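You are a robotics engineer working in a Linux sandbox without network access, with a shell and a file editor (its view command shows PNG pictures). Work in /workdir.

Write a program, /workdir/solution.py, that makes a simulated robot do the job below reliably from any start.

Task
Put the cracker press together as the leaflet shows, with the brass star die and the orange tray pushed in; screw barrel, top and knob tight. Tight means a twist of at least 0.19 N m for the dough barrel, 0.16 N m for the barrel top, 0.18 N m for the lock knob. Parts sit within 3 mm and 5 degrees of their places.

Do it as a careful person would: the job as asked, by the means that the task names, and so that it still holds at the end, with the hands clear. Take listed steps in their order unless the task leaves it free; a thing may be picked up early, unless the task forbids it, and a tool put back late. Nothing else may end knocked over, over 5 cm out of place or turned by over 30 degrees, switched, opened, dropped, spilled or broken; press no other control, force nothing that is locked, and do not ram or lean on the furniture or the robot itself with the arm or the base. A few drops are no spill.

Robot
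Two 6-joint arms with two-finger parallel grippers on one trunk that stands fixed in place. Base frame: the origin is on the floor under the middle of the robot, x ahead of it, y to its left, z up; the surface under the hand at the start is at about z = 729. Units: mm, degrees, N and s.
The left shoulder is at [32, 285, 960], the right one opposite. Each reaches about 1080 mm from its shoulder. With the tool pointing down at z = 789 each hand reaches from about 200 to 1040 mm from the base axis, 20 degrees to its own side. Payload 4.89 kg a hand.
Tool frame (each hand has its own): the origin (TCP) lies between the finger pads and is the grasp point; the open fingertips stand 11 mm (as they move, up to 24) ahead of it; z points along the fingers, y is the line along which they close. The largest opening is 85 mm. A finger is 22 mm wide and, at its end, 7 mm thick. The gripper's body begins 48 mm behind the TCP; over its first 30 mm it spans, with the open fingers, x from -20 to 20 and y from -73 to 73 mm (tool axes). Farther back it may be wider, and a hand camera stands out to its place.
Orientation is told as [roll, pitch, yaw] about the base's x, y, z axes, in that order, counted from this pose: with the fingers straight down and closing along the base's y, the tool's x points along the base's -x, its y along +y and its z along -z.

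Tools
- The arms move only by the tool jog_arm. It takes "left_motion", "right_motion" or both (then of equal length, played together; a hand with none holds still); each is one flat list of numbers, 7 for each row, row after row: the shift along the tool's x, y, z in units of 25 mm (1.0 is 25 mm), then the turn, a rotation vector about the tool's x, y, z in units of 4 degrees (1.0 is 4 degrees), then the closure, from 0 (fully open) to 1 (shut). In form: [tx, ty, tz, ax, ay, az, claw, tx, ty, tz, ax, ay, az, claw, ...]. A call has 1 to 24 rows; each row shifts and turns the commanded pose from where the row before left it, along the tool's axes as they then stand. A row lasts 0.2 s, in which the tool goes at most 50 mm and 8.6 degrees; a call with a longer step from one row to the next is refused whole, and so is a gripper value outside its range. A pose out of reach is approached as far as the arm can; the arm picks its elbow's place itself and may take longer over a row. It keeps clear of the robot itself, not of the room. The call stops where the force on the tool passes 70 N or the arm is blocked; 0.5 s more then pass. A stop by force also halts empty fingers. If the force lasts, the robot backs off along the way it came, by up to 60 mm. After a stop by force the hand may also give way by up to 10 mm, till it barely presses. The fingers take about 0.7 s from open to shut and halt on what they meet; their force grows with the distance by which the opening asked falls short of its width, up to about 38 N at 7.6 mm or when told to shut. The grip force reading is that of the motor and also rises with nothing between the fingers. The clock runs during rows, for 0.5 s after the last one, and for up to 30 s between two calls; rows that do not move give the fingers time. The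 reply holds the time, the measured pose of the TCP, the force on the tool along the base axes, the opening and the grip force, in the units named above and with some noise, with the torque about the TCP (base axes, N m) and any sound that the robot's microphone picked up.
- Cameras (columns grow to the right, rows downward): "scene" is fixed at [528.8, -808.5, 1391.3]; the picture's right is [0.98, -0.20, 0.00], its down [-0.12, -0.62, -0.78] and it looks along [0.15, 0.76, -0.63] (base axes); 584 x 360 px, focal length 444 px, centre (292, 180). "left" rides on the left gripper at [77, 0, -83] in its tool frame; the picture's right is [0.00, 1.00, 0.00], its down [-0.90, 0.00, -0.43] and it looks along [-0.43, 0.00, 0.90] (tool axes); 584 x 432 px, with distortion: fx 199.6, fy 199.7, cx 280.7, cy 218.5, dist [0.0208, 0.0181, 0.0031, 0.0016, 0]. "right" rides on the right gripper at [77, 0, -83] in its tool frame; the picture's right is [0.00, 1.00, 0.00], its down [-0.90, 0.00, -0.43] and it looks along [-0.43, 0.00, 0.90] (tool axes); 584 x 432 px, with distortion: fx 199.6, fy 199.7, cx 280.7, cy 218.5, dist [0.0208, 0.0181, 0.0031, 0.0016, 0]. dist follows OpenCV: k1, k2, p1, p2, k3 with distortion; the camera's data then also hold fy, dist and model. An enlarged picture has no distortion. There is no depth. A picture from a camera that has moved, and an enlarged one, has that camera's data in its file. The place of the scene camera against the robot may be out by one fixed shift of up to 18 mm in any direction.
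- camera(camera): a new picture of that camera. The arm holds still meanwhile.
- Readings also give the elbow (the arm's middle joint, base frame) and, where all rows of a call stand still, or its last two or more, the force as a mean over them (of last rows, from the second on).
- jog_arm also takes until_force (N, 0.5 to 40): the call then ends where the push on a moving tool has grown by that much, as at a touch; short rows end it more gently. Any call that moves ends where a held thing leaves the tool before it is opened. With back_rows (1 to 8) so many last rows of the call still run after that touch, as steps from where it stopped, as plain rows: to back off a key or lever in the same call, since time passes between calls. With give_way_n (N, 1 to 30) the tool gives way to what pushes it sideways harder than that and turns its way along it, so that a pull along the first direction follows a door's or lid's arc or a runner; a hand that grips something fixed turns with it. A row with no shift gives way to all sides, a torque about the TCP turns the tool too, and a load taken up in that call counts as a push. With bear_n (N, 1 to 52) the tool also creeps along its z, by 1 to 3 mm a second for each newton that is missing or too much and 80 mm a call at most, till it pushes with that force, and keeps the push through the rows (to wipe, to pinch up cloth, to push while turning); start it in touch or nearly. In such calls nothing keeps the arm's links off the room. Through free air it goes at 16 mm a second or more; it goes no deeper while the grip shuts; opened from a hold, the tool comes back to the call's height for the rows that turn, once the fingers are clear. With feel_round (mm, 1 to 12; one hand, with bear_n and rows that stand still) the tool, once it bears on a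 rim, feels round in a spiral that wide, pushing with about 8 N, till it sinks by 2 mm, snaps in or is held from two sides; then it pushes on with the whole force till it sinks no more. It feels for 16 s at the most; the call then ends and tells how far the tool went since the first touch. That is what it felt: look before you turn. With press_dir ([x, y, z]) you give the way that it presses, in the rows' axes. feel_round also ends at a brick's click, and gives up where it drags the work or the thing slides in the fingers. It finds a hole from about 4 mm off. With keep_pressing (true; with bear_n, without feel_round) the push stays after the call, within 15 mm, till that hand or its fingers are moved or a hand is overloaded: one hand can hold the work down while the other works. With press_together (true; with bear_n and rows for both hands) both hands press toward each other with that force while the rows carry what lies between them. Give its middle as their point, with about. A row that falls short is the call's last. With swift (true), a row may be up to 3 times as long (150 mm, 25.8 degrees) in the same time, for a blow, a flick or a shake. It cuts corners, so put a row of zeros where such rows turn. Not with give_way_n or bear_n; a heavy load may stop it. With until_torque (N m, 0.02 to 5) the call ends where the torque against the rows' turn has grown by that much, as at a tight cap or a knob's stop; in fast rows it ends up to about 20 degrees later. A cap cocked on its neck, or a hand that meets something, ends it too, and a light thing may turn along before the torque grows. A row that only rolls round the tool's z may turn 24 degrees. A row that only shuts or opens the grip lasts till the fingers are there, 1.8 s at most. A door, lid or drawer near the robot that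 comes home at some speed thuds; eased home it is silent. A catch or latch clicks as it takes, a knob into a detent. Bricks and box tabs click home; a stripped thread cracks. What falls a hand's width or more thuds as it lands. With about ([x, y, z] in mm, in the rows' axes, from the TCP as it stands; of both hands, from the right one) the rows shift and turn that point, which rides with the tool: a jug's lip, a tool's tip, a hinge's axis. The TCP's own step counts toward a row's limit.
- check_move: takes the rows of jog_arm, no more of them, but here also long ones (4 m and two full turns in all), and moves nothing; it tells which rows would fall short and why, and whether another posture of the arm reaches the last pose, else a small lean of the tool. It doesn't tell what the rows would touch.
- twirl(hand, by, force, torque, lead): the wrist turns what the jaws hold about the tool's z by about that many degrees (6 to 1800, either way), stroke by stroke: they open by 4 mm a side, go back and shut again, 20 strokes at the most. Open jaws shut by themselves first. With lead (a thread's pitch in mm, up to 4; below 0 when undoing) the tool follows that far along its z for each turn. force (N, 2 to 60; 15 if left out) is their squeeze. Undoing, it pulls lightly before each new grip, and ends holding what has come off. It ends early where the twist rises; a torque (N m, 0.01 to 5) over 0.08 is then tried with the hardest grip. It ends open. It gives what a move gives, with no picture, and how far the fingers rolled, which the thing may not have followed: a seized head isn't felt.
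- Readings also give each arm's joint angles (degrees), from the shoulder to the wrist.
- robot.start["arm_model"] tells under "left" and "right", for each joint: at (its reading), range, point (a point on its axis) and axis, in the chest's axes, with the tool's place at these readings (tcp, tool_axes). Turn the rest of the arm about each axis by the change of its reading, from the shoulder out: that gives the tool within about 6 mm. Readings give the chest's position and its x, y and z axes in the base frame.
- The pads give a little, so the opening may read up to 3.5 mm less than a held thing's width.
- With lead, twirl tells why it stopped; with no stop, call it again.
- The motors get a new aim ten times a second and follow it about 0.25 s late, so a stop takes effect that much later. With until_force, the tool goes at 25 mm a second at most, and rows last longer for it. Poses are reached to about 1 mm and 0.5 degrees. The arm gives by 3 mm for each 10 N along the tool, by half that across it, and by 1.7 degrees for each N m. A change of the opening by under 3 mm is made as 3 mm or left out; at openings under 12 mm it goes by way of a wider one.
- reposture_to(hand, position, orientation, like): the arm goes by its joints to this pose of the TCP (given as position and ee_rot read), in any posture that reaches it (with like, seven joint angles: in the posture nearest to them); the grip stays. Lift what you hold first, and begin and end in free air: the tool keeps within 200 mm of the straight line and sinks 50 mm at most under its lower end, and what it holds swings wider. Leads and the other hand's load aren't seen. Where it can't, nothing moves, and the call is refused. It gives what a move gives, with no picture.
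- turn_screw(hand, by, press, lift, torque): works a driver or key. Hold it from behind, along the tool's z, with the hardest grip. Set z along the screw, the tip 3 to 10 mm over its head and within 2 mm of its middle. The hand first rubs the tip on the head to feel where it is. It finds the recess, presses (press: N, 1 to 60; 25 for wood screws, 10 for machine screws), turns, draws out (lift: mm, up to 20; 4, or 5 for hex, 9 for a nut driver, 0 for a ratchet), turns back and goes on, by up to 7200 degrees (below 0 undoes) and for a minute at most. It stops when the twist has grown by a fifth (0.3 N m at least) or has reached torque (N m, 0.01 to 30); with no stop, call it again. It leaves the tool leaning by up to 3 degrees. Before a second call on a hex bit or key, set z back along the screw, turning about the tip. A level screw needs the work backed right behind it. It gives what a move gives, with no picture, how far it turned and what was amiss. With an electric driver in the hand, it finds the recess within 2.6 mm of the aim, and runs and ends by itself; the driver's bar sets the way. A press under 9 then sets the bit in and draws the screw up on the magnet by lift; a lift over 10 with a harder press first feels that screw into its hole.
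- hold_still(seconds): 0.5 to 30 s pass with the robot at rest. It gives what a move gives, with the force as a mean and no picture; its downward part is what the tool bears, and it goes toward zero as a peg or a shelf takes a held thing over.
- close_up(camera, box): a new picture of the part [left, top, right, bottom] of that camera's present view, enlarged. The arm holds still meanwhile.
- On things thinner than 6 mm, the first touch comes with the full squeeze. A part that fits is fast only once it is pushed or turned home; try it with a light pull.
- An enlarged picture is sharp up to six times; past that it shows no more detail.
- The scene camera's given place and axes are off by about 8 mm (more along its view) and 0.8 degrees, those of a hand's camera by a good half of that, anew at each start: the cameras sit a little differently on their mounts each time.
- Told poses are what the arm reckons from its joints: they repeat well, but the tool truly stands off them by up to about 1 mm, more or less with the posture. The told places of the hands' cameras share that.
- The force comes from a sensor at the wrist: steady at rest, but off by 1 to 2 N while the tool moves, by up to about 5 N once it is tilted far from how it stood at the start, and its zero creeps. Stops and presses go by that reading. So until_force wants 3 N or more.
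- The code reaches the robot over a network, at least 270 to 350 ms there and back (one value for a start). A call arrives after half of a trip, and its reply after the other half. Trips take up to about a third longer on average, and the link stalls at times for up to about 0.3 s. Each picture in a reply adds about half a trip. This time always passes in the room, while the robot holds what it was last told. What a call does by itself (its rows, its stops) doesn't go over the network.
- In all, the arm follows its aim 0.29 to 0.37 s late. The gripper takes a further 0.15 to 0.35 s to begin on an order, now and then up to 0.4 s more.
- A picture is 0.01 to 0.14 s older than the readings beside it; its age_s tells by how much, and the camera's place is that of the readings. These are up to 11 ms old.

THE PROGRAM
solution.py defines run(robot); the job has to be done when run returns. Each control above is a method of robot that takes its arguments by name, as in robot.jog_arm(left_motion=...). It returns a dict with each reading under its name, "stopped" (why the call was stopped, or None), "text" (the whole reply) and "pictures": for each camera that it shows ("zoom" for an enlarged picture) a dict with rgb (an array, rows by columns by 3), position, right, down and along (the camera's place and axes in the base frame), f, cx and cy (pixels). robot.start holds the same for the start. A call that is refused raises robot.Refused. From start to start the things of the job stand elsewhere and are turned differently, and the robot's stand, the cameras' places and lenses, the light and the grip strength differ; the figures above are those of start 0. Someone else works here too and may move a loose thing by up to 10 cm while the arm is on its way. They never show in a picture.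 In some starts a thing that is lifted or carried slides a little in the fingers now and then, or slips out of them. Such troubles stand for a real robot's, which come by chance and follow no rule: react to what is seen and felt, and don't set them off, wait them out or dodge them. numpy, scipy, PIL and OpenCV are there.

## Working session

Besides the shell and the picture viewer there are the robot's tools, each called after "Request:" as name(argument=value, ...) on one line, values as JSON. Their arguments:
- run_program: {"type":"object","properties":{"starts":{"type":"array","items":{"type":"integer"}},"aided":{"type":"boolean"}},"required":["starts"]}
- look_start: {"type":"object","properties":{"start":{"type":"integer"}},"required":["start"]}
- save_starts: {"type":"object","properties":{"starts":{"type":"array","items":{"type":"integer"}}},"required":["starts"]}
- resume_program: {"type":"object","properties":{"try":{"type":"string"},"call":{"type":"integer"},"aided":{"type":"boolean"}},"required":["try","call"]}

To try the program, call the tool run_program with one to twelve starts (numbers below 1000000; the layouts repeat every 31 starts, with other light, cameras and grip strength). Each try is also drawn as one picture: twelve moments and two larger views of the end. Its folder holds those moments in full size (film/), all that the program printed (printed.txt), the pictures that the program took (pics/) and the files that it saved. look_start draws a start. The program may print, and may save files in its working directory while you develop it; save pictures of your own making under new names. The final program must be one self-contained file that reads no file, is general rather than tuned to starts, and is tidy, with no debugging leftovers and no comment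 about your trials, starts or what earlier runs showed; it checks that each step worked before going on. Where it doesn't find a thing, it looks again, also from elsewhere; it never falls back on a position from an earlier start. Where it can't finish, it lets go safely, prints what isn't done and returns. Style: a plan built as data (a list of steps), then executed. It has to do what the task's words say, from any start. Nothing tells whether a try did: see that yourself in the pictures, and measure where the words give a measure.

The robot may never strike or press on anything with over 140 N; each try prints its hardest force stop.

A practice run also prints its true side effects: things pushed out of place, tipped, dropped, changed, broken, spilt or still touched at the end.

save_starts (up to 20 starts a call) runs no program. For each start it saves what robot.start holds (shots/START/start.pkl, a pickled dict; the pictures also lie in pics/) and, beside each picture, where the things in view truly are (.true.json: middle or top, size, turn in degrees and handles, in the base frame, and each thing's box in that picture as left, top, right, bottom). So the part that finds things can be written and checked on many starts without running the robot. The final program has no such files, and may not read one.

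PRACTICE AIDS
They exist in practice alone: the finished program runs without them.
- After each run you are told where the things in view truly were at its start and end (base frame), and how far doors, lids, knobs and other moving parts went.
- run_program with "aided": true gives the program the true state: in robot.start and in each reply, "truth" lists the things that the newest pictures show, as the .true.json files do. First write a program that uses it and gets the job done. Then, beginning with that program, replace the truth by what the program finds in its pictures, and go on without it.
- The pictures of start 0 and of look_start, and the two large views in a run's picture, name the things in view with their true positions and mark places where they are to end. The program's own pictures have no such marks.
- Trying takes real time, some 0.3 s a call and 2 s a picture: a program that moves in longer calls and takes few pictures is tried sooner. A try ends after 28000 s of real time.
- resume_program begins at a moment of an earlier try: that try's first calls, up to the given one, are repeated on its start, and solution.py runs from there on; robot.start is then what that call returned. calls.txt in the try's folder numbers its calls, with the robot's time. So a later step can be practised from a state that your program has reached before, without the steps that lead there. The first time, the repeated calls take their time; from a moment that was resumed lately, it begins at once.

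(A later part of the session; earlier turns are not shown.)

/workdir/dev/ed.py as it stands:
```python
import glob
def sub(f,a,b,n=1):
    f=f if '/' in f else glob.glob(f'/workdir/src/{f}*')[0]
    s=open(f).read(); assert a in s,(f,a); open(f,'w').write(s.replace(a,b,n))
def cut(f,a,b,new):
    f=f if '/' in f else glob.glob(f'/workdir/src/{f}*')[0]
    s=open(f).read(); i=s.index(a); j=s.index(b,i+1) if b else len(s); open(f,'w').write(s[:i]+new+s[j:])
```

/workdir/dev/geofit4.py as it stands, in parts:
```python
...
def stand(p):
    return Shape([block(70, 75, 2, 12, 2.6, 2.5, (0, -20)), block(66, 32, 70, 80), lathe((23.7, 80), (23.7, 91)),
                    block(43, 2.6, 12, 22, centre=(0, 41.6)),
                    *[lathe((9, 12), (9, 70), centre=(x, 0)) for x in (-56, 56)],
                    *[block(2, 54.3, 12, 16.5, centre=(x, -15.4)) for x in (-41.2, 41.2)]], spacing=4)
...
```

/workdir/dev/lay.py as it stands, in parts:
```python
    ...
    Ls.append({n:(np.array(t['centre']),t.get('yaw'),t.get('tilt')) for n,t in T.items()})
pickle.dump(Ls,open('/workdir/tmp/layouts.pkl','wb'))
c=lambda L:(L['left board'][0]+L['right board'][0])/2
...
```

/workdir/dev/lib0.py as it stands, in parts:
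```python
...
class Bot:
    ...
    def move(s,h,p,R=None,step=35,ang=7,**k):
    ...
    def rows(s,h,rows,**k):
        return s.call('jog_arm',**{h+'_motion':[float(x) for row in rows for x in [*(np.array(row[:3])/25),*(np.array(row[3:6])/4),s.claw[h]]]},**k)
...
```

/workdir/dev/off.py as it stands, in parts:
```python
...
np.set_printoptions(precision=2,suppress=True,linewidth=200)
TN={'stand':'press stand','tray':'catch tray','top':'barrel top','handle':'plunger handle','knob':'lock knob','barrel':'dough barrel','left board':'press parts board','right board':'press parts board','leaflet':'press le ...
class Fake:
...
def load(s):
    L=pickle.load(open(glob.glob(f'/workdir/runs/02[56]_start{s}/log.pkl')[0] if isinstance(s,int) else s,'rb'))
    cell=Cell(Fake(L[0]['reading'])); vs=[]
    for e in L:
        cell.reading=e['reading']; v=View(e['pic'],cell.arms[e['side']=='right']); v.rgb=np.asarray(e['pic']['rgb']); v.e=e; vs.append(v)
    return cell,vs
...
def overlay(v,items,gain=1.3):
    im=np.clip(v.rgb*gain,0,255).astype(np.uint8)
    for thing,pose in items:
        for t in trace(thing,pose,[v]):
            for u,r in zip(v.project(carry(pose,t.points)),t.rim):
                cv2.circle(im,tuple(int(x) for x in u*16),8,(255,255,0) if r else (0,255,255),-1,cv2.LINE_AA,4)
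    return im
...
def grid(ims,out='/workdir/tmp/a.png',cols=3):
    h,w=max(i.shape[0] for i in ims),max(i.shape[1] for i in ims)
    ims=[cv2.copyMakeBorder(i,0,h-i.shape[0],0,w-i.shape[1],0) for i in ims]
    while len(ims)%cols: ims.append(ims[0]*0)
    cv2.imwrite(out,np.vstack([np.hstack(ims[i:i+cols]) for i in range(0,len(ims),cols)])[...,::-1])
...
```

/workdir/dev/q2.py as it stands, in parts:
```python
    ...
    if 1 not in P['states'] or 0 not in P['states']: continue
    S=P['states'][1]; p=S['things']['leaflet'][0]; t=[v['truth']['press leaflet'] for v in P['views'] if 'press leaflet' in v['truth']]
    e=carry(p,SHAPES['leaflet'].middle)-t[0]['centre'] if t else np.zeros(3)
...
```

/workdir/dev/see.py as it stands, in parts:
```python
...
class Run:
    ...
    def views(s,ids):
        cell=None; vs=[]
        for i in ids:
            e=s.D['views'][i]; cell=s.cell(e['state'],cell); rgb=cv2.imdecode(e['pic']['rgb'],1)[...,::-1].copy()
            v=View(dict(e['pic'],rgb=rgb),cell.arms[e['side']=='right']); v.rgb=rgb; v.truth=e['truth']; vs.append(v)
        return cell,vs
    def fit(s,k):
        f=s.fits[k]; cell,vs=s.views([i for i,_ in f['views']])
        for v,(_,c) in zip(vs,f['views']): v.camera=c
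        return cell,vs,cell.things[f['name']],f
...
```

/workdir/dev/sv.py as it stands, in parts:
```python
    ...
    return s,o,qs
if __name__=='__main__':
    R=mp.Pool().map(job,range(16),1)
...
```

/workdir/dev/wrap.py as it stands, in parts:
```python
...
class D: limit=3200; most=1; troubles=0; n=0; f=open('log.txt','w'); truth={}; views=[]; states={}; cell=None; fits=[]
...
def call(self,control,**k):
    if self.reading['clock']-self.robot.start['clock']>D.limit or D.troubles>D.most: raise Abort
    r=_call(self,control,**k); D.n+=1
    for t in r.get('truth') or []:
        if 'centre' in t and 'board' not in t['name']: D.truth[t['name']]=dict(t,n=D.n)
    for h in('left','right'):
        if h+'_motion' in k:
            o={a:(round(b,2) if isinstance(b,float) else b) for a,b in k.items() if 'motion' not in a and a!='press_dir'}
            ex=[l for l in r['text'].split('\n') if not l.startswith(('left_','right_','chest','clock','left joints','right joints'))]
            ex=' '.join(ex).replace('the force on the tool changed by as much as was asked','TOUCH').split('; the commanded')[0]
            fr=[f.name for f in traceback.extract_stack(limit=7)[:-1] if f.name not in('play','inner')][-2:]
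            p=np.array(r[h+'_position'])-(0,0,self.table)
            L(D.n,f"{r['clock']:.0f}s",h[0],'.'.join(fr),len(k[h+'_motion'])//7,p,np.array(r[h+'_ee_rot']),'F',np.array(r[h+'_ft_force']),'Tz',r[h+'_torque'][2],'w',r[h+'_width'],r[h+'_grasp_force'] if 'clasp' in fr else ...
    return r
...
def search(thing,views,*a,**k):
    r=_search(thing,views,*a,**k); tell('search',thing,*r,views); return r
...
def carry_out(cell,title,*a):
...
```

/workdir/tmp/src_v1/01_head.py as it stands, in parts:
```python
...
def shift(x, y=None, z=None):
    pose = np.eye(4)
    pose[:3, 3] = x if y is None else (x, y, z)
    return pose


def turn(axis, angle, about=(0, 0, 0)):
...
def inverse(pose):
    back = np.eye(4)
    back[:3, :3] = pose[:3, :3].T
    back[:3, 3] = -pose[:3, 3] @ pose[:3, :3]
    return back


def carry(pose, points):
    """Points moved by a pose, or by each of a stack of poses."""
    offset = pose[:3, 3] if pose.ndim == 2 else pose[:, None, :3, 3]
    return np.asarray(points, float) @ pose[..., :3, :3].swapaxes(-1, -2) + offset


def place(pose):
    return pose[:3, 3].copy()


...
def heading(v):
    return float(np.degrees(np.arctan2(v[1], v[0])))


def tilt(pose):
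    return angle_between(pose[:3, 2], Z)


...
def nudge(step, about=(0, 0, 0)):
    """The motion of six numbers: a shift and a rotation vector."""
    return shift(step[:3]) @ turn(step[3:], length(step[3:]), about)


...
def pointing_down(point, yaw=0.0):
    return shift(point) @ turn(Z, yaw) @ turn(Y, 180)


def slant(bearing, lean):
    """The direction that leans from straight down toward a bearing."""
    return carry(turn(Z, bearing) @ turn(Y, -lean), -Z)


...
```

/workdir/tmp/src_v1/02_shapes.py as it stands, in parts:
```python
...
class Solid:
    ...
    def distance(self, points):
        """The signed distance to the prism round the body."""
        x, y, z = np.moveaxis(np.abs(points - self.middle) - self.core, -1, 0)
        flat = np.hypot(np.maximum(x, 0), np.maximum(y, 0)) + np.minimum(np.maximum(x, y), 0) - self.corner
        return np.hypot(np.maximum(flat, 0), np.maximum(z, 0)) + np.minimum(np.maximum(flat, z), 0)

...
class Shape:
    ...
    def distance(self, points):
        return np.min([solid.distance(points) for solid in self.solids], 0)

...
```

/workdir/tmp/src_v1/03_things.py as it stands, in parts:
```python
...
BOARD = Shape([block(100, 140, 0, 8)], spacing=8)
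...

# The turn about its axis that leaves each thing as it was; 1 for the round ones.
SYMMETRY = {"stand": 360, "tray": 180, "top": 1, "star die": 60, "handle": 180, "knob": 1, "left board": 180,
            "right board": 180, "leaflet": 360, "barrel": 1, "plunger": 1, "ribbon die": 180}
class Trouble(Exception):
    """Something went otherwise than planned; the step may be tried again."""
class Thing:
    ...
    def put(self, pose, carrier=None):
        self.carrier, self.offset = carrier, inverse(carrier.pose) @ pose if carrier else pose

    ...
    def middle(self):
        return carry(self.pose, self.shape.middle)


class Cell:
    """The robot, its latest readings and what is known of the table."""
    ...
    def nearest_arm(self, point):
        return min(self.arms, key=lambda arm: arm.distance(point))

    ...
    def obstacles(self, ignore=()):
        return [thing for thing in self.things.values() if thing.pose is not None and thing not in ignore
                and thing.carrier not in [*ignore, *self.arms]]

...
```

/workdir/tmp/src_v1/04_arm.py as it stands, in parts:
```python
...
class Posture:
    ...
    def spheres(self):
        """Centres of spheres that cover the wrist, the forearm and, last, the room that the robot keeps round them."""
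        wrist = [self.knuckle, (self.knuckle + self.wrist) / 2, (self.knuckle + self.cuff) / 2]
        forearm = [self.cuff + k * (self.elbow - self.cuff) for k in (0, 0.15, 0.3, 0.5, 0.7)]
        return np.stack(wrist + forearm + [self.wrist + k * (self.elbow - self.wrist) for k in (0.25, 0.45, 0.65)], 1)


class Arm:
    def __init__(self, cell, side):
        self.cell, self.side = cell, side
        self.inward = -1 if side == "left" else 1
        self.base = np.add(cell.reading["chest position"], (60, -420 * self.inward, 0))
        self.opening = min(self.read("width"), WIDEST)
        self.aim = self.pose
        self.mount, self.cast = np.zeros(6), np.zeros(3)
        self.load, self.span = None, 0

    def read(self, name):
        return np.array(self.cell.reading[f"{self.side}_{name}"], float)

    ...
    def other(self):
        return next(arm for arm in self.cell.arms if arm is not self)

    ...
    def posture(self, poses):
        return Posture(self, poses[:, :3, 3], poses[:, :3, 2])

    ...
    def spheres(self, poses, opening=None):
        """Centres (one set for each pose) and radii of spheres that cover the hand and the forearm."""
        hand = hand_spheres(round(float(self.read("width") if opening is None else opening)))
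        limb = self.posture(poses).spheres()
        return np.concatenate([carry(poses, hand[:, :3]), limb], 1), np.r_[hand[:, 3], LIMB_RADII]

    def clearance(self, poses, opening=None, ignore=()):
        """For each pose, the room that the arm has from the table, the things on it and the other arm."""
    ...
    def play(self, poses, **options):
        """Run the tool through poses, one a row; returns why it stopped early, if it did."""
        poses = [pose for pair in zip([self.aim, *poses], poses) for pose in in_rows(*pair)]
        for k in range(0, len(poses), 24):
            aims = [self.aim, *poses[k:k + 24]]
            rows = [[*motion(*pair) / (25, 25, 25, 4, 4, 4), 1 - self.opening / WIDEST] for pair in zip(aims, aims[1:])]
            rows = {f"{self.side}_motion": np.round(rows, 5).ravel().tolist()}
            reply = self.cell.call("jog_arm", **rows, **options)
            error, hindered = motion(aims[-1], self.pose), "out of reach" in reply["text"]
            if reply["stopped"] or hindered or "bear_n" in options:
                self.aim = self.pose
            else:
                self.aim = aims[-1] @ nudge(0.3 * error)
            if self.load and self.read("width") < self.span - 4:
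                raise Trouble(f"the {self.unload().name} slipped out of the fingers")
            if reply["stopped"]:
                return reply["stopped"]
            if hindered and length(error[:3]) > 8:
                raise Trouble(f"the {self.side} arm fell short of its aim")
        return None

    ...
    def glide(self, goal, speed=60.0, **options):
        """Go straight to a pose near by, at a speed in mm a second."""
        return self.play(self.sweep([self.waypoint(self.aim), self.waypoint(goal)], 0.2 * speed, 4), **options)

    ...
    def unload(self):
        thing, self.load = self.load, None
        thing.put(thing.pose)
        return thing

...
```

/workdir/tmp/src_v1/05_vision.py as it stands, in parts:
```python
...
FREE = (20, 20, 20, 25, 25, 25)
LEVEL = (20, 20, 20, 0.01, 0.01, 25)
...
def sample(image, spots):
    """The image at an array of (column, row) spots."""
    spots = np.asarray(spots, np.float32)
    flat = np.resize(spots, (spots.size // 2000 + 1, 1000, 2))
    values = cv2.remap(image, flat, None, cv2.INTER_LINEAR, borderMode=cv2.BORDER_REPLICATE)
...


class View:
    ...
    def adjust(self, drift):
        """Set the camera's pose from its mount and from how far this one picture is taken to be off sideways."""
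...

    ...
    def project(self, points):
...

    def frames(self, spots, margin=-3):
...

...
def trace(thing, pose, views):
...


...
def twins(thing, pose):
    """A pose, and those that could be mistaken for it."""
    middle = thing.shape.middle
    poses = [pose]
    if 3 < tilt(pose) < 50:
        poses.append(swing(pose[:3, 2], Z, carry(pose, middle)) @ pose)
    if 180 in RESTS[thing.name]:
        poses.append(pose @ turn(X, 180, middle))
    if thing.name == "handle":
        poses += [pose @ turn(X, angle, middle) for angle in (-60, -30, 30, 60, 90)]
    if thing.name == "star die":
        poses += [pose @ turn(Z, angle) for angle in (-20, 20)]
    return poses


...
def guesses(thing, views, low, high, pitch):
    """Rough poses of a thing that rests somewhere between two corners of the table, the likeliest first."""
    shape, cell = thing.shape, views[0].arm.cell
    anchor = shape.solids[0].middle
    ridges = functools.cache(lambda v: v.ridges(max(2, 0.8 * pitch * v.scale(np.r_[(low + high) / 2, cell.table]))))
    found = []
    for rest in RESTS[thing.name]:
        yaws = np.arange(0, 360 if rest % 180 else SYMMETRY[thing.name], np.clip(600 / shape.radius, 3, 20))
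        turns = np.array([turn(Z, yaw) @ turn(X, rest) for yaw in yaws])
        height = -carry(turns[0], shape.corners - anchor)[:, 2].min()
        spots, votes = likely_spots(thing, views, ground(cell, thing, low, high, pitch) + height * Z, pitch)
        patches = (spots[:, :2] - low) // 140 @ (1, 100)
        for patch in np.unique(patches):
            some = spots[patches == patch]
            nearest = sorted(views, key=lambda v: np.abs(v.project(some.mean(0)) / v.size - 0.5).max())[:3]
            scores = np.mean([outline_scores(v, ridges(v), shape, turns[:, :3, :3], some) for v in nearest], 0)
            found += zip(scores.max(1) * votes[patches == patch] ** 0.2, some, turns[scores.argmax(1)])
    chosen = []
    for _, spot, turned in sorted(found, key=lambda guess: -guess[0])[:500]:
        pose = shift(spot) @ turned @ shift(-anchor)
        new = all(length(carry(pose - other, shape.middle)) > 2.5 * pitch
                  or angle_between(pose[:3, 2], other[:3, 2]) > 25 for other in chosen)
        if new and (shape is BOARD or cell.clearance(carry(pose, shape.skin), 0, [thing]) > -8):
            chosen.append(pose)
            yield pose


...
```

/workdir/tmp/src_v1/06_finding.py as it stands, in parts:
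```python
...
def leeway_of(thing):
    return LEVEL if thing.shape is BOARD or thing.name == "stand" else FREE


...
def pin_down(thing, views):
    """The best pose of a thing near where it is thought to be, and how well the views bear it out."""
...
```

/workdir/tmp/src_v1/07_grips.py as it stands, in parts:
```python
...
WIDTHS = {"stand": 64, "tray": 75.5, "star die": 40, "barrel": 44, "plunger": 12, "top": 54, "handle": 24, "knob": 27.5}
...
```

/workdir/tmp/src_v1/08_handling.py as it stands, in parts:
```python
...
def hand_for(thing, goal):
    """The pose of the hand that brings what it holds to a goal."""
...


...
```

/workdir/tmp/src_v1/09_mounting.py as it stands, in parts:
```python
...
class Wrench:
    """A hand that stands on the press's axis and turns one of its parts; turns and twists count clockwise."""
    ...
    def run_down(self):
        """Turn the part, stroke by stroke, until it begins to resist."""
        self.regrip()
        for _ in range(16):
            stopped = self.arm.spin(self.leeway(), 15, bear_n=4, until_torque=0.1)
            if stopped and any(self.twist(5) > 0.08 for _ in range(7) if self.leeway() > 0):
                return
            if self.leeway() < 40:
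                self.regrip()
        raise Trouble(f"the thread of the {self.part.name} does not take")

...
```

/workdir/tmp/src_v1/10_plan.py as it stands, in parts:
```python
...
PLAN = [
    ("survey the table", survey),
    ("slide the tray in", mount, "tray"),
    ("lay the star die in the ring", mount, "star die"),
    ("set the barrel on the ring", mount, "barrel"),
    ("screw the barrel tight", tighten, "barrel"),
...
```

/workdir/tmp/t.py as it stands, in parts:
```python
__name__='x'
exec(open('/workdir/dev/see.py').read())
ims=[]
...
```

```bash
cd /workdir && cat > tmp/e.py <<'E'
exec(open('/workdir/dev/ed.py').read())
sub('05','''        turns = np.array([turn(Z, yaw) @ turn(X, rest) for yaw in yaws])
''','''        if thing.name == "leaflet":
            yaws = yaws[np.abs(yaws - FACING_ROBOT) < 45]
        turns = np.array([turn(Z, yaw) @ turn(X, rest) for yaw in yaws])
''')
sub('05','''    if thing.name == "handle":
''','''    if thing.name == "stand":
        poses.append(pose @ turn(Z, 180))
    if thing.name == "handle":
''')
sub('03','''
# The turn about its axis''','''FACING_ROBOT = 270   # the heading at which the leaflet can be read

# The turn about its axis''')
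sub('06','''LEVEL if thing.shape is BOARD or thing.name == "stand" else FREE''','''LEVEL if thing.shape is BOARD or thing.name in ("stand", "leaflet") else FREE''')
E
python tmp/e.py; cat > dev/q3.py <<'E'
__name__='x'; exec(open('/workdir/dev/see.py').read())
for r in '038_start131 039_start134 040_start162 045_start22 045_start27 030_start3 040_start163 039_start124 042_start19'.split():
    R=Run(r); ks=[k for k,f in enumerate(R.fits) if f['name']=='leaflet'][:2]; o=[]
    t=[v['truth']['press leaflet'] for v in R.D['views'] if 'press leaflet' in v['truth']]
    for k in ks:
        cell,vs,th,f=R.fit(k); 
        if k==ks[1]: R.cell(R.D['states'][1],cell)
        else: cell.table=730; cell.stand.put(R.fits[0]['pose'])
        y=cell.stand.middle[1]; p,q=search(th,vs,(960,y-200),(1170,y+200),leeway_of(th)); o+=[round(float(q),2),carry(p,th.shape.middle)-(t[0]['centre'] if t else 0)]
    print(r,*o,place(p)-(0,y,0))
R=Run('045_start22')
for k in range(36,43):
    f=R.fits[k]; print(k,f['tag'],f['name'],round(f['q'],2),place(f['pose']),round(heading(f['pose'][:3,0])))
cell,vs,th,f=R.fit(41); m=th.middle[:2]; p,q=search(th,vs,m-140,m+140,LEVEL); print(q,place(p),heading(p[:3,0]))
cell,vs,th,f=R.fit(42); p,q=pin_down(th,vs); print(q,place(p),heading(p[:3,0]))
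E
python dev/q3.py
```

```text
038_start131 0.2 [-58.57  -0.43  -2.28] 0.2 [-58.25  -2.01   3.2 ] [1023.89  -11.37  744.53]
039_start134 0.19 [-110.43   25.89    4.  ] 0.16 [-102.74   26.41   -4.97] [997.44  12.   722.36]
040_start162 0.17 [-56.61   0.36   8.06] 0.61 [-23.23   1.21   2.56] [1056.91  -24.62  731.89]
045_start22 0.19 [-146.42  -66.22    8.51] 0.19 [-145.28 -106.11    2.48] [ 936.02 -177.05  746.81]
045_start27 0.48 [-12.36   4.95  -2.97] 0.25 [-50.8   -3.36   1.06] [1028.32   93.22  743.39]
030_start3 0.51 [-24.21  -5.42  -0.67] 0.66 [-22.12   2.68   0.55] [983.46 -59.67 745.88]
040_start163 0.5 [-16.78  -9.77   4.  ] 0.64 [-23.08  -6.45   3.25] [1005.24   -3.89  736.58]
039_start124 0.47 [-14.55  -5.17  -1.16] 0.59 [-23.1    0.02   1.53] [1015.05  -27.82  732.85]
042_start19 0.47 [1025.11  169.11  854.53] 0.73 [1021.23  161.24  857.27] [946.36 117.83 729.6 ]
36 take stand 0.79 [913.88 -24.46 739.02] 88
37 take stand 0.83 [913.94 -24.44 738.92] 88
38 pin_down stand 0.03 [702.75  49.63 743.15] 44
39 pin_down stand 0.03 [702.82  49.51 743.15] 43
40 pin_down stand 0.03 [703.14  48.95 743.25] 43
41 search stand 0.5 [860.87  -4.21 739.01] -91
42 pin_down stand 0.56 [860.87  -4.46 739.02] -91
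0.7633911385954976 [860.83  -4.24 738.76] 89.06884042615602
0.8114659983121244 [860.8   -4.42 739.02] 89.07565297312367
```

```bash
cd /workdir && cat > dev/q4.py <<'E'
__name__='x'; exec(open('/workdir/dev/see.py').read())
ims=[]
for r in '039_start134 045_start22 045_start27'.split():
    R=Run(r); k=[k for k,f in enumerate(R.fits) if f['name']=='leaflet'][1]
    t=[v['truth']['press leaflet'] for v in R.D['views'] if 'press leaflet' in v['truth']][0]
    cell,vs,th,f=R.fit(k); R.cell(R.D['states'][1],cell)
    p=shift(t['centre'])@turn(Z,t['yaw'])@shift(0,-22.6,1.2)@turn(X,60)@shift(-th.shape.middle); print(r,t['centre'],t['yaw'],place(p),fit(th,p,vs,LEVEL,4,0.7)[1],[round(float(t.weights.sum()),2) for t in trace(th,p,vs)])
    ims+=[cv2.resize(overlay(vs[i],[(th,p)]),(320,236)) for i in (4,5,12,13)]
grid(ims,cols=4)
E
python dev/q4.py
```

```text
039_start134 [1175.0, 20.0, 855.0] -106.0 [1081.31   46.87  728.53] 0.5402046234471292 [0.42, 0.12, 0.37, 0.29, 0.17, 0.42, 0.29, 0.34]
045_start22 [1155.0, -60.0, 872.0] -97.0 [1058.26  -48.12  745.53] 0.5733825382831977 [0.39, 0.42, 0.22, 0.21, 0.42, 0.33, 0.28]
045_start27 [1153.0, 222.0, 870.0] -91.0 [1055.55  223.7   743.53] 0.5904065070704069 [0.4, 0.26, 0.2, 0.43, 0.41, 0.14, 0.38]
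```

View /workdir/tmp/a.png

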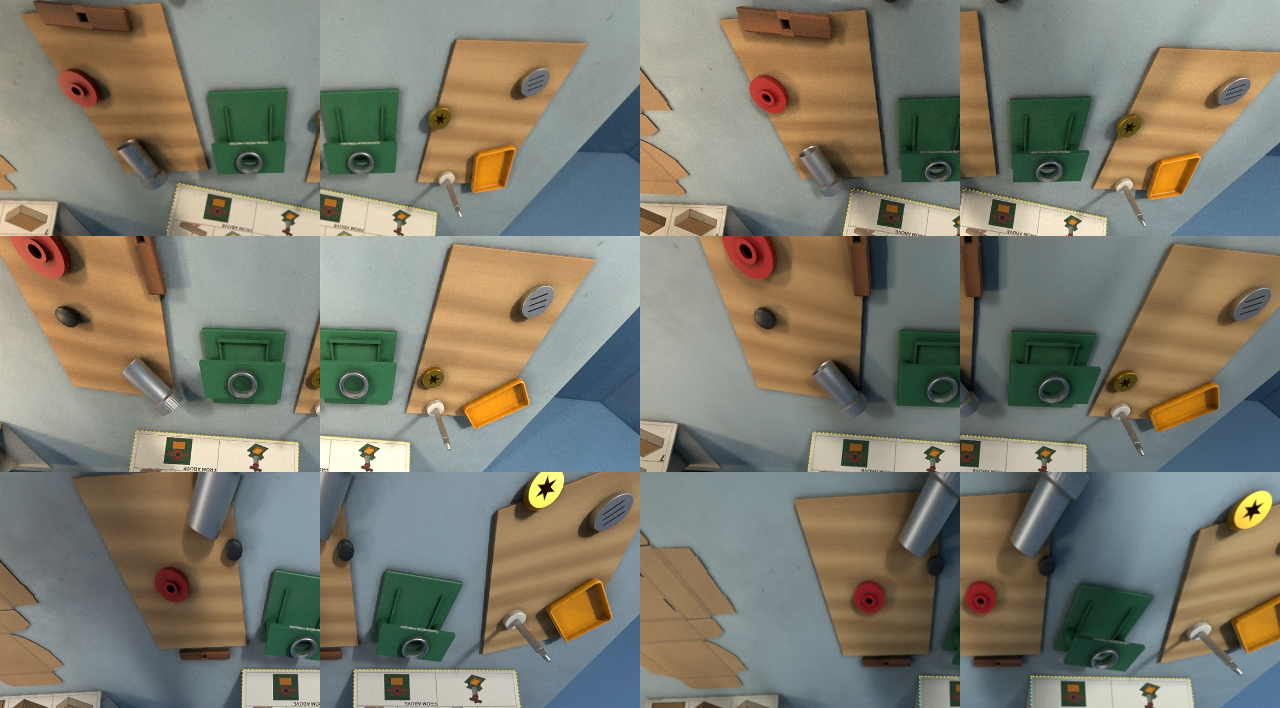

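```bash
cd /workdir && cat > dev/q5.py <<'E'
exec(open('/workdir/dev/off.py').read())
seen=set(); names=collections.Counter()
for f in sorted(glob.glob('/workdir/runs/0[34]*/dev.pkl')):
    s=int(f.split('start')[1].split('/')[0])%31
    if s in seen: continue
    P=pickle.load(open(f,'rb'))
    if 1 not in P['states'] or 0 not in P['states']: continue
    T=P['views'][-1]['truth']
    if not T: continue
    seen.add(s); S=P['states'][1]; b=S['things']['right board'][0]; names.update(n for n in T if 'mailer' not in n or 'leaflet' in n)
    for n,t in T.items():
        if 'leaflet' in n and 'press' not in n: print(s,n,np.array(t['centre'])-place(b),t['yaw'],t.get('size'),np.array(T['press leaflet']['centre'])[0]-place(b)[0])
print(names, T['press leaflet'].get('size'))
E
python dev/q5.py
```

```text
Counter({'press stand': 21, 'catch tray': 21, 'star die': 21, 'plunger': 21, 'plunger handle': 21, 'dough barrel': 21, 'barrel top': 21, 'lock knob': 21, 'ribbon die': 21, 'press leaflet': 21}) [420.0, 193.0, 265.0]
```

```bash
cd /workdir && cat > dev/q6.py <<'E'
__name__='x'; exec(open('/workdir/dev/see.py').read())
ims=[]
for r in '039_start134 045_start22 045_start27 045_start28 045_start29 042_start19 042_start18 040_start163 040_start161 040_start169'.split():
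    R=Run(r); cell,vs=R.views(range(16)); R.cell(R.D['states'][1],cell); b=cell.things['right board'].middle
    g=np.moveaxis(np.mgrid[b[0]+400:b[0]-250:-3,b[1]+350:b[1]-500:-3,0:1],0,-1)[:,:,0]+cell.table*Z; im=np.zeros((*g.shape[:2],3),np.uint8); best=np.full(g.shape[:2],1e9)
    for v in vs:
        v.adjust(np.zeros(2)); s=v.project(g); d=np.where(v.frames(s),np.linalg.norm(g-place(v.camera),axis=2),1e9); m=d<best; im[m]=sample(v.rgb,s)[m]; best=np.minimum(best,d)
    ims.append(im)
grid(ims,cols=5)
E
python dev/q6.py
```

```text
(no output)
```

View /workdir/tmp/a.png

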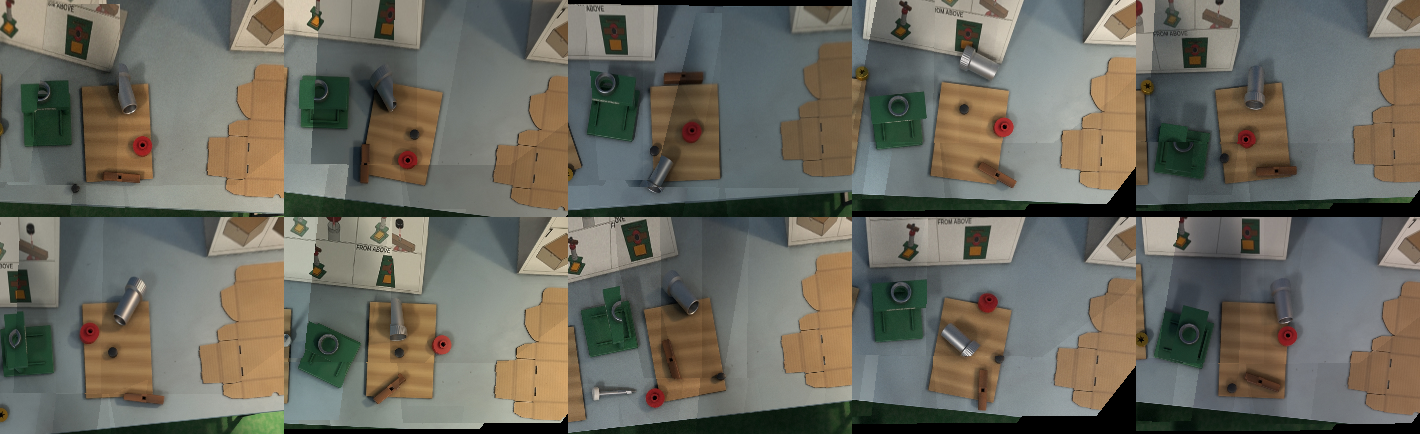

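```bash
cd /workdir && grep -c "would meet" runs/0[34]*/log.txt | grep -v ':0'; grep -h "robot's body" runs/04*/log.txt | cut -c1-120 | head -5; cat > dev/sim.py <<'E'
# kinematic stand-in: python dev/sim.py first count
exec(open('/workdir/dev/off.py').read())
import multiprocessing as mp, traceback, io
from scipy.optimize import minimize
LAY=[L for L in pickle.load(open('/workdir/tmp/layouts.pkl','rb')) if 'left board' in L and 'right board' in L]
PM,PS=float(os.environ.get('PM',0.12)),float(os.environ.get('PS',0.15)); V='V' in os.environ
COM={'plunger':45,'knob':9.5,'top':9,'barrel':45}
def rest(cell,p,xy,yaw,t,spin=0):
    com=np.array([0,0,COM.get(p.name,p.shape.middle[2])]); R0=turn(Z,yaw)@turn(X,t)@turn(Z,spin)@shift(-com); B=[inverse(b.pose) for b in cell.boards]
    pts=p.shape.points[::3]
    def pose(a):
        P=shift(*xy,0)@nudge(np.r_[0,0,0,a,1e-6])@R0; q=carry(P,pts); on=np.any([(np.abs(carry(b,q))[:,:2]<(100,140)).all(1) for b in B],0)
        P[2,3]+=(cell.table+8*on-q[:,2]).max(); return P
    r=minimize(lambda a:carry(pose(a),com)[2],np.zeros(2),method='Nelder-Mead',options=dict(initial_simplex=[(0,0),(3,0),(0,3)],xatol=.2,fatol=.05,maxfev=80))
    return pose(r.x)
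def free(cell,p,pose,gap):
    pts=carry(pose,p.shape.points); 
    if pts[:,0].min()<cell.edge+10: return False
    return all(o.shape.distance(carry(inverse(o.pose),pts)).min()>gap and p.shape.distance(carry(inverse(pose)@o.pose,o.shape.points)).min()>gap for o in cell.obstacles([p]+([] if p is cell.stand else cell.boards)))
class Robot:
    class Refused(Exception): pass
    def __init__(s):
        s.P={'left':pointing_down((430,400,1080)),'right':pointing_down((430,-400,1080))}; s.w={'left':85,'right':85}; s.hold={'left':0,'right':0}; s.t=0; s.notes=[]
        s.start=dict(s.reading(),pictures={})
    def reading(s,text='',stopped=None):
        r={'chest position':(0,0,960),'text':text,'stopped':stopped}
        for h,P in s.P.items():
            r[h+'_position']=place(P); r[h+'_ee_rot']=Rotation.from_matrix((P@turn(Y,180))[:3,:3]).as_euler('xyz',degrees=True); r[h+'_width']=max(s.w[h],s.hold[h]); r[h+'_torque']=(0,0,0)
        return r
    def jog_arm(s,left_motion=None,right_motion=None,**o):
        h='left' if left_motion else 'right'; rows=np.reshape(left_motion or right_motion,(-1,7)); arm=s.cell.arms[h=='right']; P=s.P[h]; Ps=[]
        for r in rows: P=P@nudge(r[:6]*(25,25,25,4,4,4)); Ps.append(P)
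        Ps=np.array(Ps); s.w[h]=85*(1-rows[-1,6]); s.t+=.2*len(rows)+1
        if s.w[h]>s.hold[h]: s.hold[h]=0
        a,ra=arm.spheres(Ps); b,rb=arm.other.spheres(arm.other.pose[None]); m,n=ra>15,rb>15
        d=((cdist(a[:,m].reshape(-1,3),b[0,n])-rb[n]).min(1).reshape(len(Ps),-1)-ra[m]).min(1)
        bad=(d<-8)|(arm.posture(Ps).stretch>0.997); where='.'.join([f.name for f in traceback.extract_stack(limit=7)[:-3]][-3:])
        if bad.any():
            k=bad.argmax(); s.notes.append(f'{"ARMS" if d[k]<-8 else "REACH"} {where}'); s.P[h]=Ps[k-1] if k else s.P[h]; return s.reading('out of reach')
        c=s.cell.clearance(a[:,ra>15][:,:-3],ra[ra>15][:-3]).min()
        if c<0: s.notes.append(f'HIT {c:.0f} {where}')
        s.P[h]=Ps[-1]; return s.reading(stopped='torque' if 'until_torque' in o and 'bear_n' in o else None)
class Dummy:
    def anchor(s): pass
Arm.photograph=Arm.enlarge=lambda *a:Dummy()
def fit(thing,pose,*a,**k): return pose,0.9
def best_fit(thing,poses,*a,**k): return poses[0],0.9
def pin_down(thing,views): return thing.pose,0.9
def take_stock(cell): pass
def lower(arm,goal): arm.glide(hand_for(arm.load,goal)); return True
def slide_in(arm,runway,goal): arm.glide(hand_for(arm.load,runway)); arm.glide(hand_for(arm.load,goal)); return True
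Wrench.twist=lambda s,angle=0:0.5*(angle>0)
_clasp=Arm.clasp
def clasp(arm,thing,*a): arm.cell.robot.hold[arm.side]=a[0] if a else WIDTHS[thing.name]; _clasp(arm,thing,*a)
Arm.clasp=clasp
_sd=set_down
def set_down(move):
    th=move.arm.load; cell=move.arm.cell; _sd(move); th.put(move.goal); cell.robot.notes.append(f'.down {th.name}')
    if 20<tilt(move.goal)%180<70 or 110<tilt(move.goal)<160: th.put(rest(cell,th,th.middle[:2],heading(move.goal[:3,0]),0))
_shove=shove
def shove(cell,th,*a):
    why=(th.name,round(tilt(th.pose)),round(cell.nearest_arm(th.middle).distance(th.middle)),min((round(o.shape.distance(carry(inverse(o.pose)@th.pose,th.shape.points)).min()),o.name) for o in cell.obstacles([th]+[b for b in cell.boards if b.shape.distance(carry(inverse(b.pose),th.middle)*(1,1,0)+4*Z)<0])))
    cell.robot.notes.append(f'shove {why}'); r=_shove(cell,th,*a)
    if r is not None: th.put(r)
    P=th.pose; m=carry(P,(0,0,COM.get(th.name,th.shape.middle[2])))[:2]+cell.rng.normal(0,3,2)
    if abs(tilt(P)-90)<30 and th.name in('barrel','plunger','handle'): th.put(rest(cell,th,m,heading(P[:3,2])+90,90))
    else: th.put(rest(cell,th,m,heading(P[:3,0]),180*(tilt(P)>110)))
_take=take
def take(move,th):
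    cell=move.arm.cell if move.arm else None
    if cell and cell.rng.random()<PM:
        for _ in range(30):
            d=slant(cell.rng.uniform(0,360),90)*cell.rng.uniform(40,100); P=shift(d)@th.pose
            if th is not cell.stand:
                lying=abs(tilt(P)-90)<30; P=rest(cell,th,(th.middle+d)[:2],heading(P[:3,2])+90 if lying else heading(P[:3,0]),90 if lying else 180*(tilt(P)>90))
            if free(cell,th,P,8): th.put(P); raise Trouble('.moved '+th.name)
    _take(move,th)
_pu=pick_up
FALL={'tray':(0,),'star die':(0,0,0,90),'barrel':(94,),'plunger':(97,97,0),'top':(0,0,90,180),'handle':(0,90),'knob':(0,90,180)}
def pick_up(move,th):
    m=th.middle; _pu(move,th); cell=move.arm.cell; g=cell.rng
    if g.random()<PS:
        move.arm.unload(); cell.robot.hold[move.arm.side]=0; t=g.choice(FALL[th.name])
        for _ in range(100):
            P=rest(cell,th,m[:2]+g.normal(0,40 if 80<t<100 and th.name!='handle' else 15,2),g.uniform(0,360),t)
            if free(cell,th,P,0): break
        th.put(P); raise Trouble(f'.slip {th.name} {t}')
def layout(seed):
    g=np.random.default_rng(seed); robot=Robot(); cell=robot.cell=Cell(robot); cell.rng=g; T=cell.things; U=g.uniform
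    cell.table=U(722,740); F=shift(U(705,855),U(-120,220),cell.table)@turn(Z,g.normal(0,5))
    for n,s in(('left board',1),('right board',-1)): T[n].put(F@shift(U(-15,15),s*U(208,245),0)@turn(Z,-90+g.normal(0,5)))
    T['leaflet'].put(F@shift(U(195,270),U(-100,100),6)@turn(Z,-90+g.normal(0,4))@turn(X,60))
    cell.edge=min(carry(b.pose,BOARD.corners)[:,0].min() for b in cell.boards)-U(45,90); cell.left_wall=max(520,T['left board'].middle[1]+370)
    for _ in range(500):
        P=F@shift(U(-90,130),U(-25,25),0)@turn(Z,g.choice([-90,-90,0,90,180])+U(-22,22))@shift(0,20,0)
        if free(cell,cell.stand,P,3): break
    else: return layout(seed+100000)
    cell.stand.put(P)
    for n in('ribbon die','tray','star die','plunger','barrel','top','handle','knob'):
        b='left board' if n in('tray','star die','ribbon die','plunger') else 'right board'
        while True:
            L=LAY[g.integers(len(LAY))]; xy=(T[b].middle+L[n][0]-L[b][0])[:2]+g.normal(0,12,2)
            P=rest(cell,T[n],xy,U(0,360),94 if n=='barrel' or n=='plunger' and g.random()<.2 else 0,U(0,360)*(n=='plunger'))
            if free(cell,T[n],P,15): T[n].put(P); break
    return cell
def job(seed):
    cell=layout(seed); N=cell.robot.notes; t0=time.process_time()
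    globals()['print']=lambda s:N.append(s.split(': ',1)[1])
    try: left=list(itertools.dropwhile(lambda step:carry_out(cell,*step),PLAN[1:]))
    except Exception: left=[('CRASH '+traceback.format_exc()[-400:],)]
    del globals()['print']; job.cell=cell
    return seed,left[0][0] if left else '',N,time.process_time()-t0
if __name__=='__main__':
    seeds=[int(s) for s in sys.argv[1].split(',') if s] if ',' in sys.argv[1] else range(int(sys.argv[1]),int(sys.argv[1])+int(sys.argv[2]))
    bad=0; cpu=[]
    for seed,fail,N,t in mp.Pool(2).imap(job,seeds):
        n=[f'{k}'+(f' x{c}' if c>1 else '') for k,c in collections.Counter(x for x in N if V or x[0]!='.').items()]; bad+=bool(fail); cpu.append(t)
        if fail or n: print(seed,'FAIL '+fail if fail else 'ok','|','; '.join(n)[:2000 if V else 260],flush=True)
    print(bad,'of',len(seeds),'failed; cpu',np.mean(cpu).round(1),np.max(cpu).round())
E
time timeout 550 python dev/sim.py 0 100
```

```text
runs/034_start2/log.txt:27
runs/042_start18/log.txt:4
runs/045_start26/log.txt:2
0 ok | HIT -47 look_round.face.travel x2; HIT -48 look_round.park.travel x9; HIT -46 look_round.face.travel; HIT -46 take.park.travel; HIT -48 take.park.travel; HIT -44 watch.face.travel; HIT -43 look_round.park.travel; HIT -47 watch.face.travel x3; HIT -47 look_roun
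1 ok | HIT -46 look_round.face.travel x6; HIT -46 free_hands.park.travel x3; HIT -31 look_round.park.travel; HIT -46 look_round.park.travel x9; HIT -45 look_round.park.travel; HIT -44 watch.face.travel; HIT -43 watch.face.travel; HIT -45 watch.face.travel; HIT -46 wa
2 ok | HIT -4 insert.slide_in.glide
6 ok | the left arm finds no free way
11 ok | shove ('handle', 0, 577, (2, 'right board'))
12 ok | HIT -37 look_round.face.travel x4; HIT -38 look_round.park.travel x8; HIT -24 look_round.park.travel; HIT -36 watch.face.travel; HIT -13 look_round.park.travel; HIT -34 free_hands.park.travel; HIT -38 free_hands.park.travel x2; HIT -38 look_round.face.travel x
13 ok | ARMS insert.slide_in.glide; the left arm fell short of its aim
16 ok | HIT -47 look_round.face.travel x4; HIT -48 look_round.park.travel x10; HIT -12 look_round.park.travel; HIT -48 take.park.travel x3; HIT -46 look_round.face.travel x2; HIT -48 free_hands.park.travel; HIT -47 watch.face.travel x4; HIT -44 watch.face.travel; HIT 
17 ok | the left arm finds no free way
18 ok | the right arm finds no free way; the left arm finds no free way
19 FAIL slide the tray in | shove ('tray', 6, 918, (48, 'plunger')); shove ('tray', 6, 920, (49, 'plunger')); shove ('tray', 6, 919, (46, 'plunger')); shove ('tray', 6, 921, (47, 'plunger')); shove ('tray', 6, 916, (46, 'plunger')); shove ('tray', 6, 919, (49, 'plunger')); the tray canno
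20 ok | HIT -47 look_round.face.travel x4; HIT -48 take.park.travel x2; HIT -48 take.take.grip; HIT -43 take.take.travel; HIT -48 look_round.park.travel x11; HIT -47 watch.face.travel x3; HIT -46 watch.face.travel; HIT -45 watch.face.travel; HIT -48 lock_knob.steady_h
21 FAIL put the handle on the shank | shove ('handle', 91, 762, (0, 'right board')); shove ('handle', 92, 763, (0, 'right board')); shove ('handle', 91, 765, (0, 'right board')); shove ('handle', 97, 765, (0, 'right board')); shove ('handle', 88, 767, (0, 'right board')); shove ('handle', 90, 761,
22 ok | HIT -43 look_round.face.travel x2; HIT -42 look_round.park.travel; HIT -44 look_round.park.travel x8; HIT -42 look_round.face.travel; HIT -14 look_round.park.travel; HIT -42 watch.face.travel x2; HIT -44 take.park.travel; HIT -41 watch.face.travel; HIT -40 wat
23 ok | HIT -40 look_round.face.travel x3; HIT -25 look_round.park.travel; HIT -41 look_round.park.travel x9; HIT -40 watch.face.travel; HIT -38 watch.face.travel x2; HIT -40 look_round.park.travel x2; HIT -39 watch.face.travel x2; HIT -41 lock_knob.steady_handle.grip
25 ok | HIT -31 take.take.grip x2; HIT -26 take.take.travel; HIT -31 look_round.park.travel x9; HIT -30 look_round.face.travel x3; HIT -24 look_round.park.travel; HIT -29 look_round.face.travel; HIT -30 look_round.park.travel; HIT -29 take.take.travel; HIT -13 look_ro
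26 ok | HIT -48 look_round.face.travel; HIT -48 look_round.park.travel x8; HIT -47 look_round.face.travel x2; HIT -48 free_hands.park.travel; HIT -47 look_round.park.travel; HIT -44 watch.face.travel x3; HIT -46 look_round.face.travel; HIT -48 take.park.travel; HIT -4
27 FAIL slide the tray in | HIT -42 take.take.grip; HIT -38 take.take.travel; HIT -42 look_round.park.travel; HIT -41 look_round.face.travel x3; the right arm finds no free way x7; HIT -38 free_hands.park.travel x8; HIT -42 free_hands.park.travel x8; HIT -42 look_round.face.travel x5
30 ok | HIT -46 look_round.face.travel x7; the tray cannot be brought into a fitting grip x3; HIT -47 free_hands.park.travel x4; HIT -47 take.park.travel; HIT -45 watch.face.travel; HIT -47 look_round.park.travel x8; HIT -47 watch.face.travel; HIT -8 watch.face.travel
32 FAIL slide the tray in | the tray cannot be brought into a fitting grip x2
33 ok | the right arm finds no free way
34 ok | ARMS insert.slide_in.glide
35 FAIL put the handle on the shank | shove ('handle', 21, 972, (0, 'right board')) x8; there is no way to get at the handle x8
37 ok | HIT -47 look_round.face.travel x3; HIT -48 take.park.travel x2; HIT -44 watch.face.travel; HIT -19 look_round.park.travel; HIT -48 look_round.park.travel x9; HIT -35 look_round.park.travel; HIT -47 watch.face.travel x4; HIT -47 look_round.park.travel; HIT -48 
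39 ok | HIT -35 look_round.face.travel x3; HIT -36 look_round.park.travel x8; HIT -30 look_round.park.travel; HIT -32 watch.face.travel; HIT -34 watch.face.travel; HIT -36 take.take.grip; HIT -33 take.take.travel; shove ('knob', 90, 733, (10, 'right board')); HIT -33 
40 FAIL set the knob on the stud | shove ('knob', 91, 941, (33, 'right board')) x6; there is no way to get at the knob x6
41 ok | HIT -47 look_round.face.travel x2; HIT -23 free_hands.park.travel; HIT -48 free_hands.park.travel x3; HIT -48 look_round.face.travel x4; HIT -45 free_hands.park.travel; HIT -47 free_hands.park.travel; HIT -48 look_round.park.travel x10; HIT -46 watch.face.trav
43 ok | HIT -48 take.take.grip; HIT -43 take.take.travel; HIT -48 look_round.park.travel x10; HIT -47 look_round.face.travel x3; HIT -43 watch.face.travel; HIT -47 look_round.park.travel; HIT -15 look_round.park.travel; HIT -47 watch.face.travel x2; HIT -46 watch.face
46 ok | HIT -14 take.take.grip; HIT -11 take.take.travel; HIT -14 look_round.park.travel x9; HIT -14 look_round.face.travel x2; HIT -13 look_round.face.travel; HIT -14 take.park.travel; HIT -9 watch.face.travel; HIT -13 watch.face.travel; HIT -10 watch.face.travel x3;
47 ok | shove ('tray', 6, 934, (0, 'left board')) x2; shove ('tray', 6, 936, (0, 'left board')); shove ('tray', 6, 935, (0, 'left board')); shove ('tray', 6, 937, (0, 'left board')); shove ('tray', 5, 934, (0, 'left board')); the tray cannot be brought into a fitting 
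49 FAIL put the handle on the shank | shove ('handle', 25, 915, (0, 'right board')) x2; shove ('handle', 25, 917, (0, 'right board')) x2; shove ('handle', 25, 914, (0, 'right board')) x2; shove ('handle', 25, 916, (0, 'right board')); shove ('handle', 25, 913, (-1, 'right board')); shove ('handle'
51 ok | HIT -15 look_round.face.travel x4; HIT -16 take.park.travel x2; HIT -13 watch.face.travel; HIT -16 look_round.park.travel x15; HIT -15 watch.face.travel x2; HIT -16 tighten.__init__.grip x2; HIT -12 tighten.__init__.travel x2; HIT -16 look_round.face.travel; H
54 FAIL slide the tray in | HIT -47 look_round.face.travel x8; shove ('tray', 0, 813, (35, 'plunger')); shove ('tray', 0, 812, (31, 'plunger')); shove ('tray', 0, 808, (31, 'plunger')); shove ('tray', 0, 807, (34, 'plunger')); shove ('tray', 0, 809, (35, 'plunger')); shove ('tray', 7, 81
55 ok | HIT -10 look_round.face.travel x3; HIT -9 look_round.park.travel; HIT -10 look_round.park.travel x10; HIT -9 look_round.face.travel; HIT -7 watch.face.travel; HIT -6 look_round.park.travel; HIT -10 watch.face.travel x2; HIT -10 lock_knob.steady_handle.grip; HI
57 FAIL lay the star die in the ring | shove ('star die', 90, 814, (0, 'left board')) x7; there is no way to get at the star die x7
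58 FAIL slide the tray in | HIT -25 take.take.grip; HIT -21 take.take.travel; HIT -25 look_round.park.travel; HIT -25 look_round.face.travel x7; ARMS insert.slide_in.glide x6; the left arm fell short of its aim x6; HIT -15 free_hands.park.travel x6; HIT -25 free_hands.park.travel x8; HIT
59 FAIL put the handle on the shank | HIT -47 look_round.face.travel x5; HIT -47 free_hands.park.travel; HIT -48 free_hands.park.travel x2; HIT -1 look_round.park.travel; HIT -48 look_round.park.travel x6; HIT -29 take.park.travel; HIT -48 take.park.travel; HIT -45 watch.face.travel; HIT -47 watch
60 FAIL put the handle on the shank | HIT -47 look_round.face.travel x3; the right arm finds no free way; HIT -48 free_hands.park.travel x14; HIT -48 look_round.face.travel x2; the left arm finds no free way x2; HIT -5 free_hands.park.travel; HIT -46 look_round.face.travel x2; HIT -48 take.park.tr
62 FAIL put the handle on the shank | shove ('handle', 17, 935, (0, 'right board')); shove ('handle', 15, 939, (0, 'right board')) x8; there is no way to get at the handle x8
63 FAIL slide the tray in | HIT -36 look_round.face.travel x7; HIT -37 free_hands.park.travel x7; the tray cannot be brought into a fitting grip x2; HIT -1 free_hands.park.travel; HIT -10 free_hands.park.travel
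64 ok | HIT -47 look_round.face.travel x7; HIT -36 free_hands.park.travel x2; HIT -48 free_hands.park.travel x3; HIT -43 free_hands.park.travel; HIT -35 take.park.travel; HIT -48 take.park.travel x2; HIT -46 watch.face.travel; HIT -48 look_round.park.travel x8; HIT -4
66 ok | HIT -48 look_round.face.travel x2; HIT -48 look_round.park.travel x8; HIT -47 look_round.face.travel; HIT -16 look_round.park.travel; HIT -46 watch.face.travel x2; HIT -43 look_round.park.travel; HIT -48 watch.face.travel x2; HIT -46 look_round.park.travel x2;
68 FAIL put the handle on the shank | shove ('handle', 90, 726, (95, 'knob')); shove ('handle', 90, 726, (96, 'knob')); shove ('handle', 90, 733, (90, 'knob')); shove ('handle', 90, 730, (96, 'knob')); shove ('handle', 90, 729, (97, 'knob')); shove ('handle', 90, 734, (92, 'knob')); the handle can
70 ok | the left arm finds no free way
71 FAIL put the handle on the shank | ARMS insert.slide_in.glide x4; the left arm fell short of its aim x4; shove ('handle', 90, 721, (4, 'knob')); shove ('handle', 90, 723, (6, 'knob')); shove ('handle', 90, 723, (1, 'knob')); shove ('handle', 90, 720, (2, 'knob')); shove ('handle', 90, 721, (2, 
72 ok | HIT -23 take.take.grip x2; HIT -21 take.take.travel; HIT -23 look_round.park.travel x9; HIT -23 look_round.face.travel x6; HIT -19 take.take.travel; HIT -23 free_hands.park.travel x3; HIT -22 take.park.travel; HIT -23 take.park.travel; HIT -19 watch.face.trave
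73 ok | the left arm finds no free way
76 FAIL slide the tray in | there is no place for the stand within reach x8
77 ok | HIT -14 look_round.face.travel x3; HIT -13 look_round.park.travel; HIT -14 look_round.park.travel x8; HIT -14 free_hands.park.travel; HIT -13 look_round.face.travel; HIT -14 watch.face.travel; HIT -7 look_round.park.travel; HIT -12 watch.face.travel x2; HIT -1
79 FAIL put the handle on the shank | shove ('handle', 90, 649, (61, 'knob')); shove ('handle', 90, 650, (60, 'knob')) x3; shove ('handle', 90, 650, (59, 'knob')); shove ('handle', 90, 648, (62, 'knob')); shove ('handle', 90, 644, (65, 'knob')) x2; shove ('handle', 90, 640, (69, 'knob')) x3; the h
80 FAIL put the handle on the shank | HIT -47 look_round.face.travel x3; HIT -39 free_hands.park.travel; HIT -48 free_hands.park.travel; HIT -48 look_round.face.travel; HIT -48 look_round.park.travel x5; HIT -48 take.park.travel x2; HIT -46 watch.face.travel x2; HIT -45 watch.face.travel; HIT -47 
81 ok | HIT -4 set_down.set_down.glide; HIT -4 set_down.let_go.grip; HIT -2 set_down.let_go.glide
82 ok | HIT -2 look_round.face.travel x2; HIT -1 look_round.park.travel; HIT -2 look_round.park.travel x8; HIT -1 look_round.face.travel x2; HIT -2 take.park.travel x2; HIT -2 watch.face.travel x2; HIT -0 look_round.park.travel; HIT -1 watch.face.travel x2; HIT -2 fre
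87 ok | HIT -46 look_round.face.travel x4; HIT -32 look_round.park.travel; HIT -47 look_round.park.travel x8; HIT -30 look_round.park.travel; HIT -45 watch.face.travel x2; HIT -14 look_round.park.travel; HIT -44 watch.face.travel; HIT -47 lock_knob.steady_handle.grip;
real	9m10.012s
user	0m0.443s
sys	0m0.072s
```

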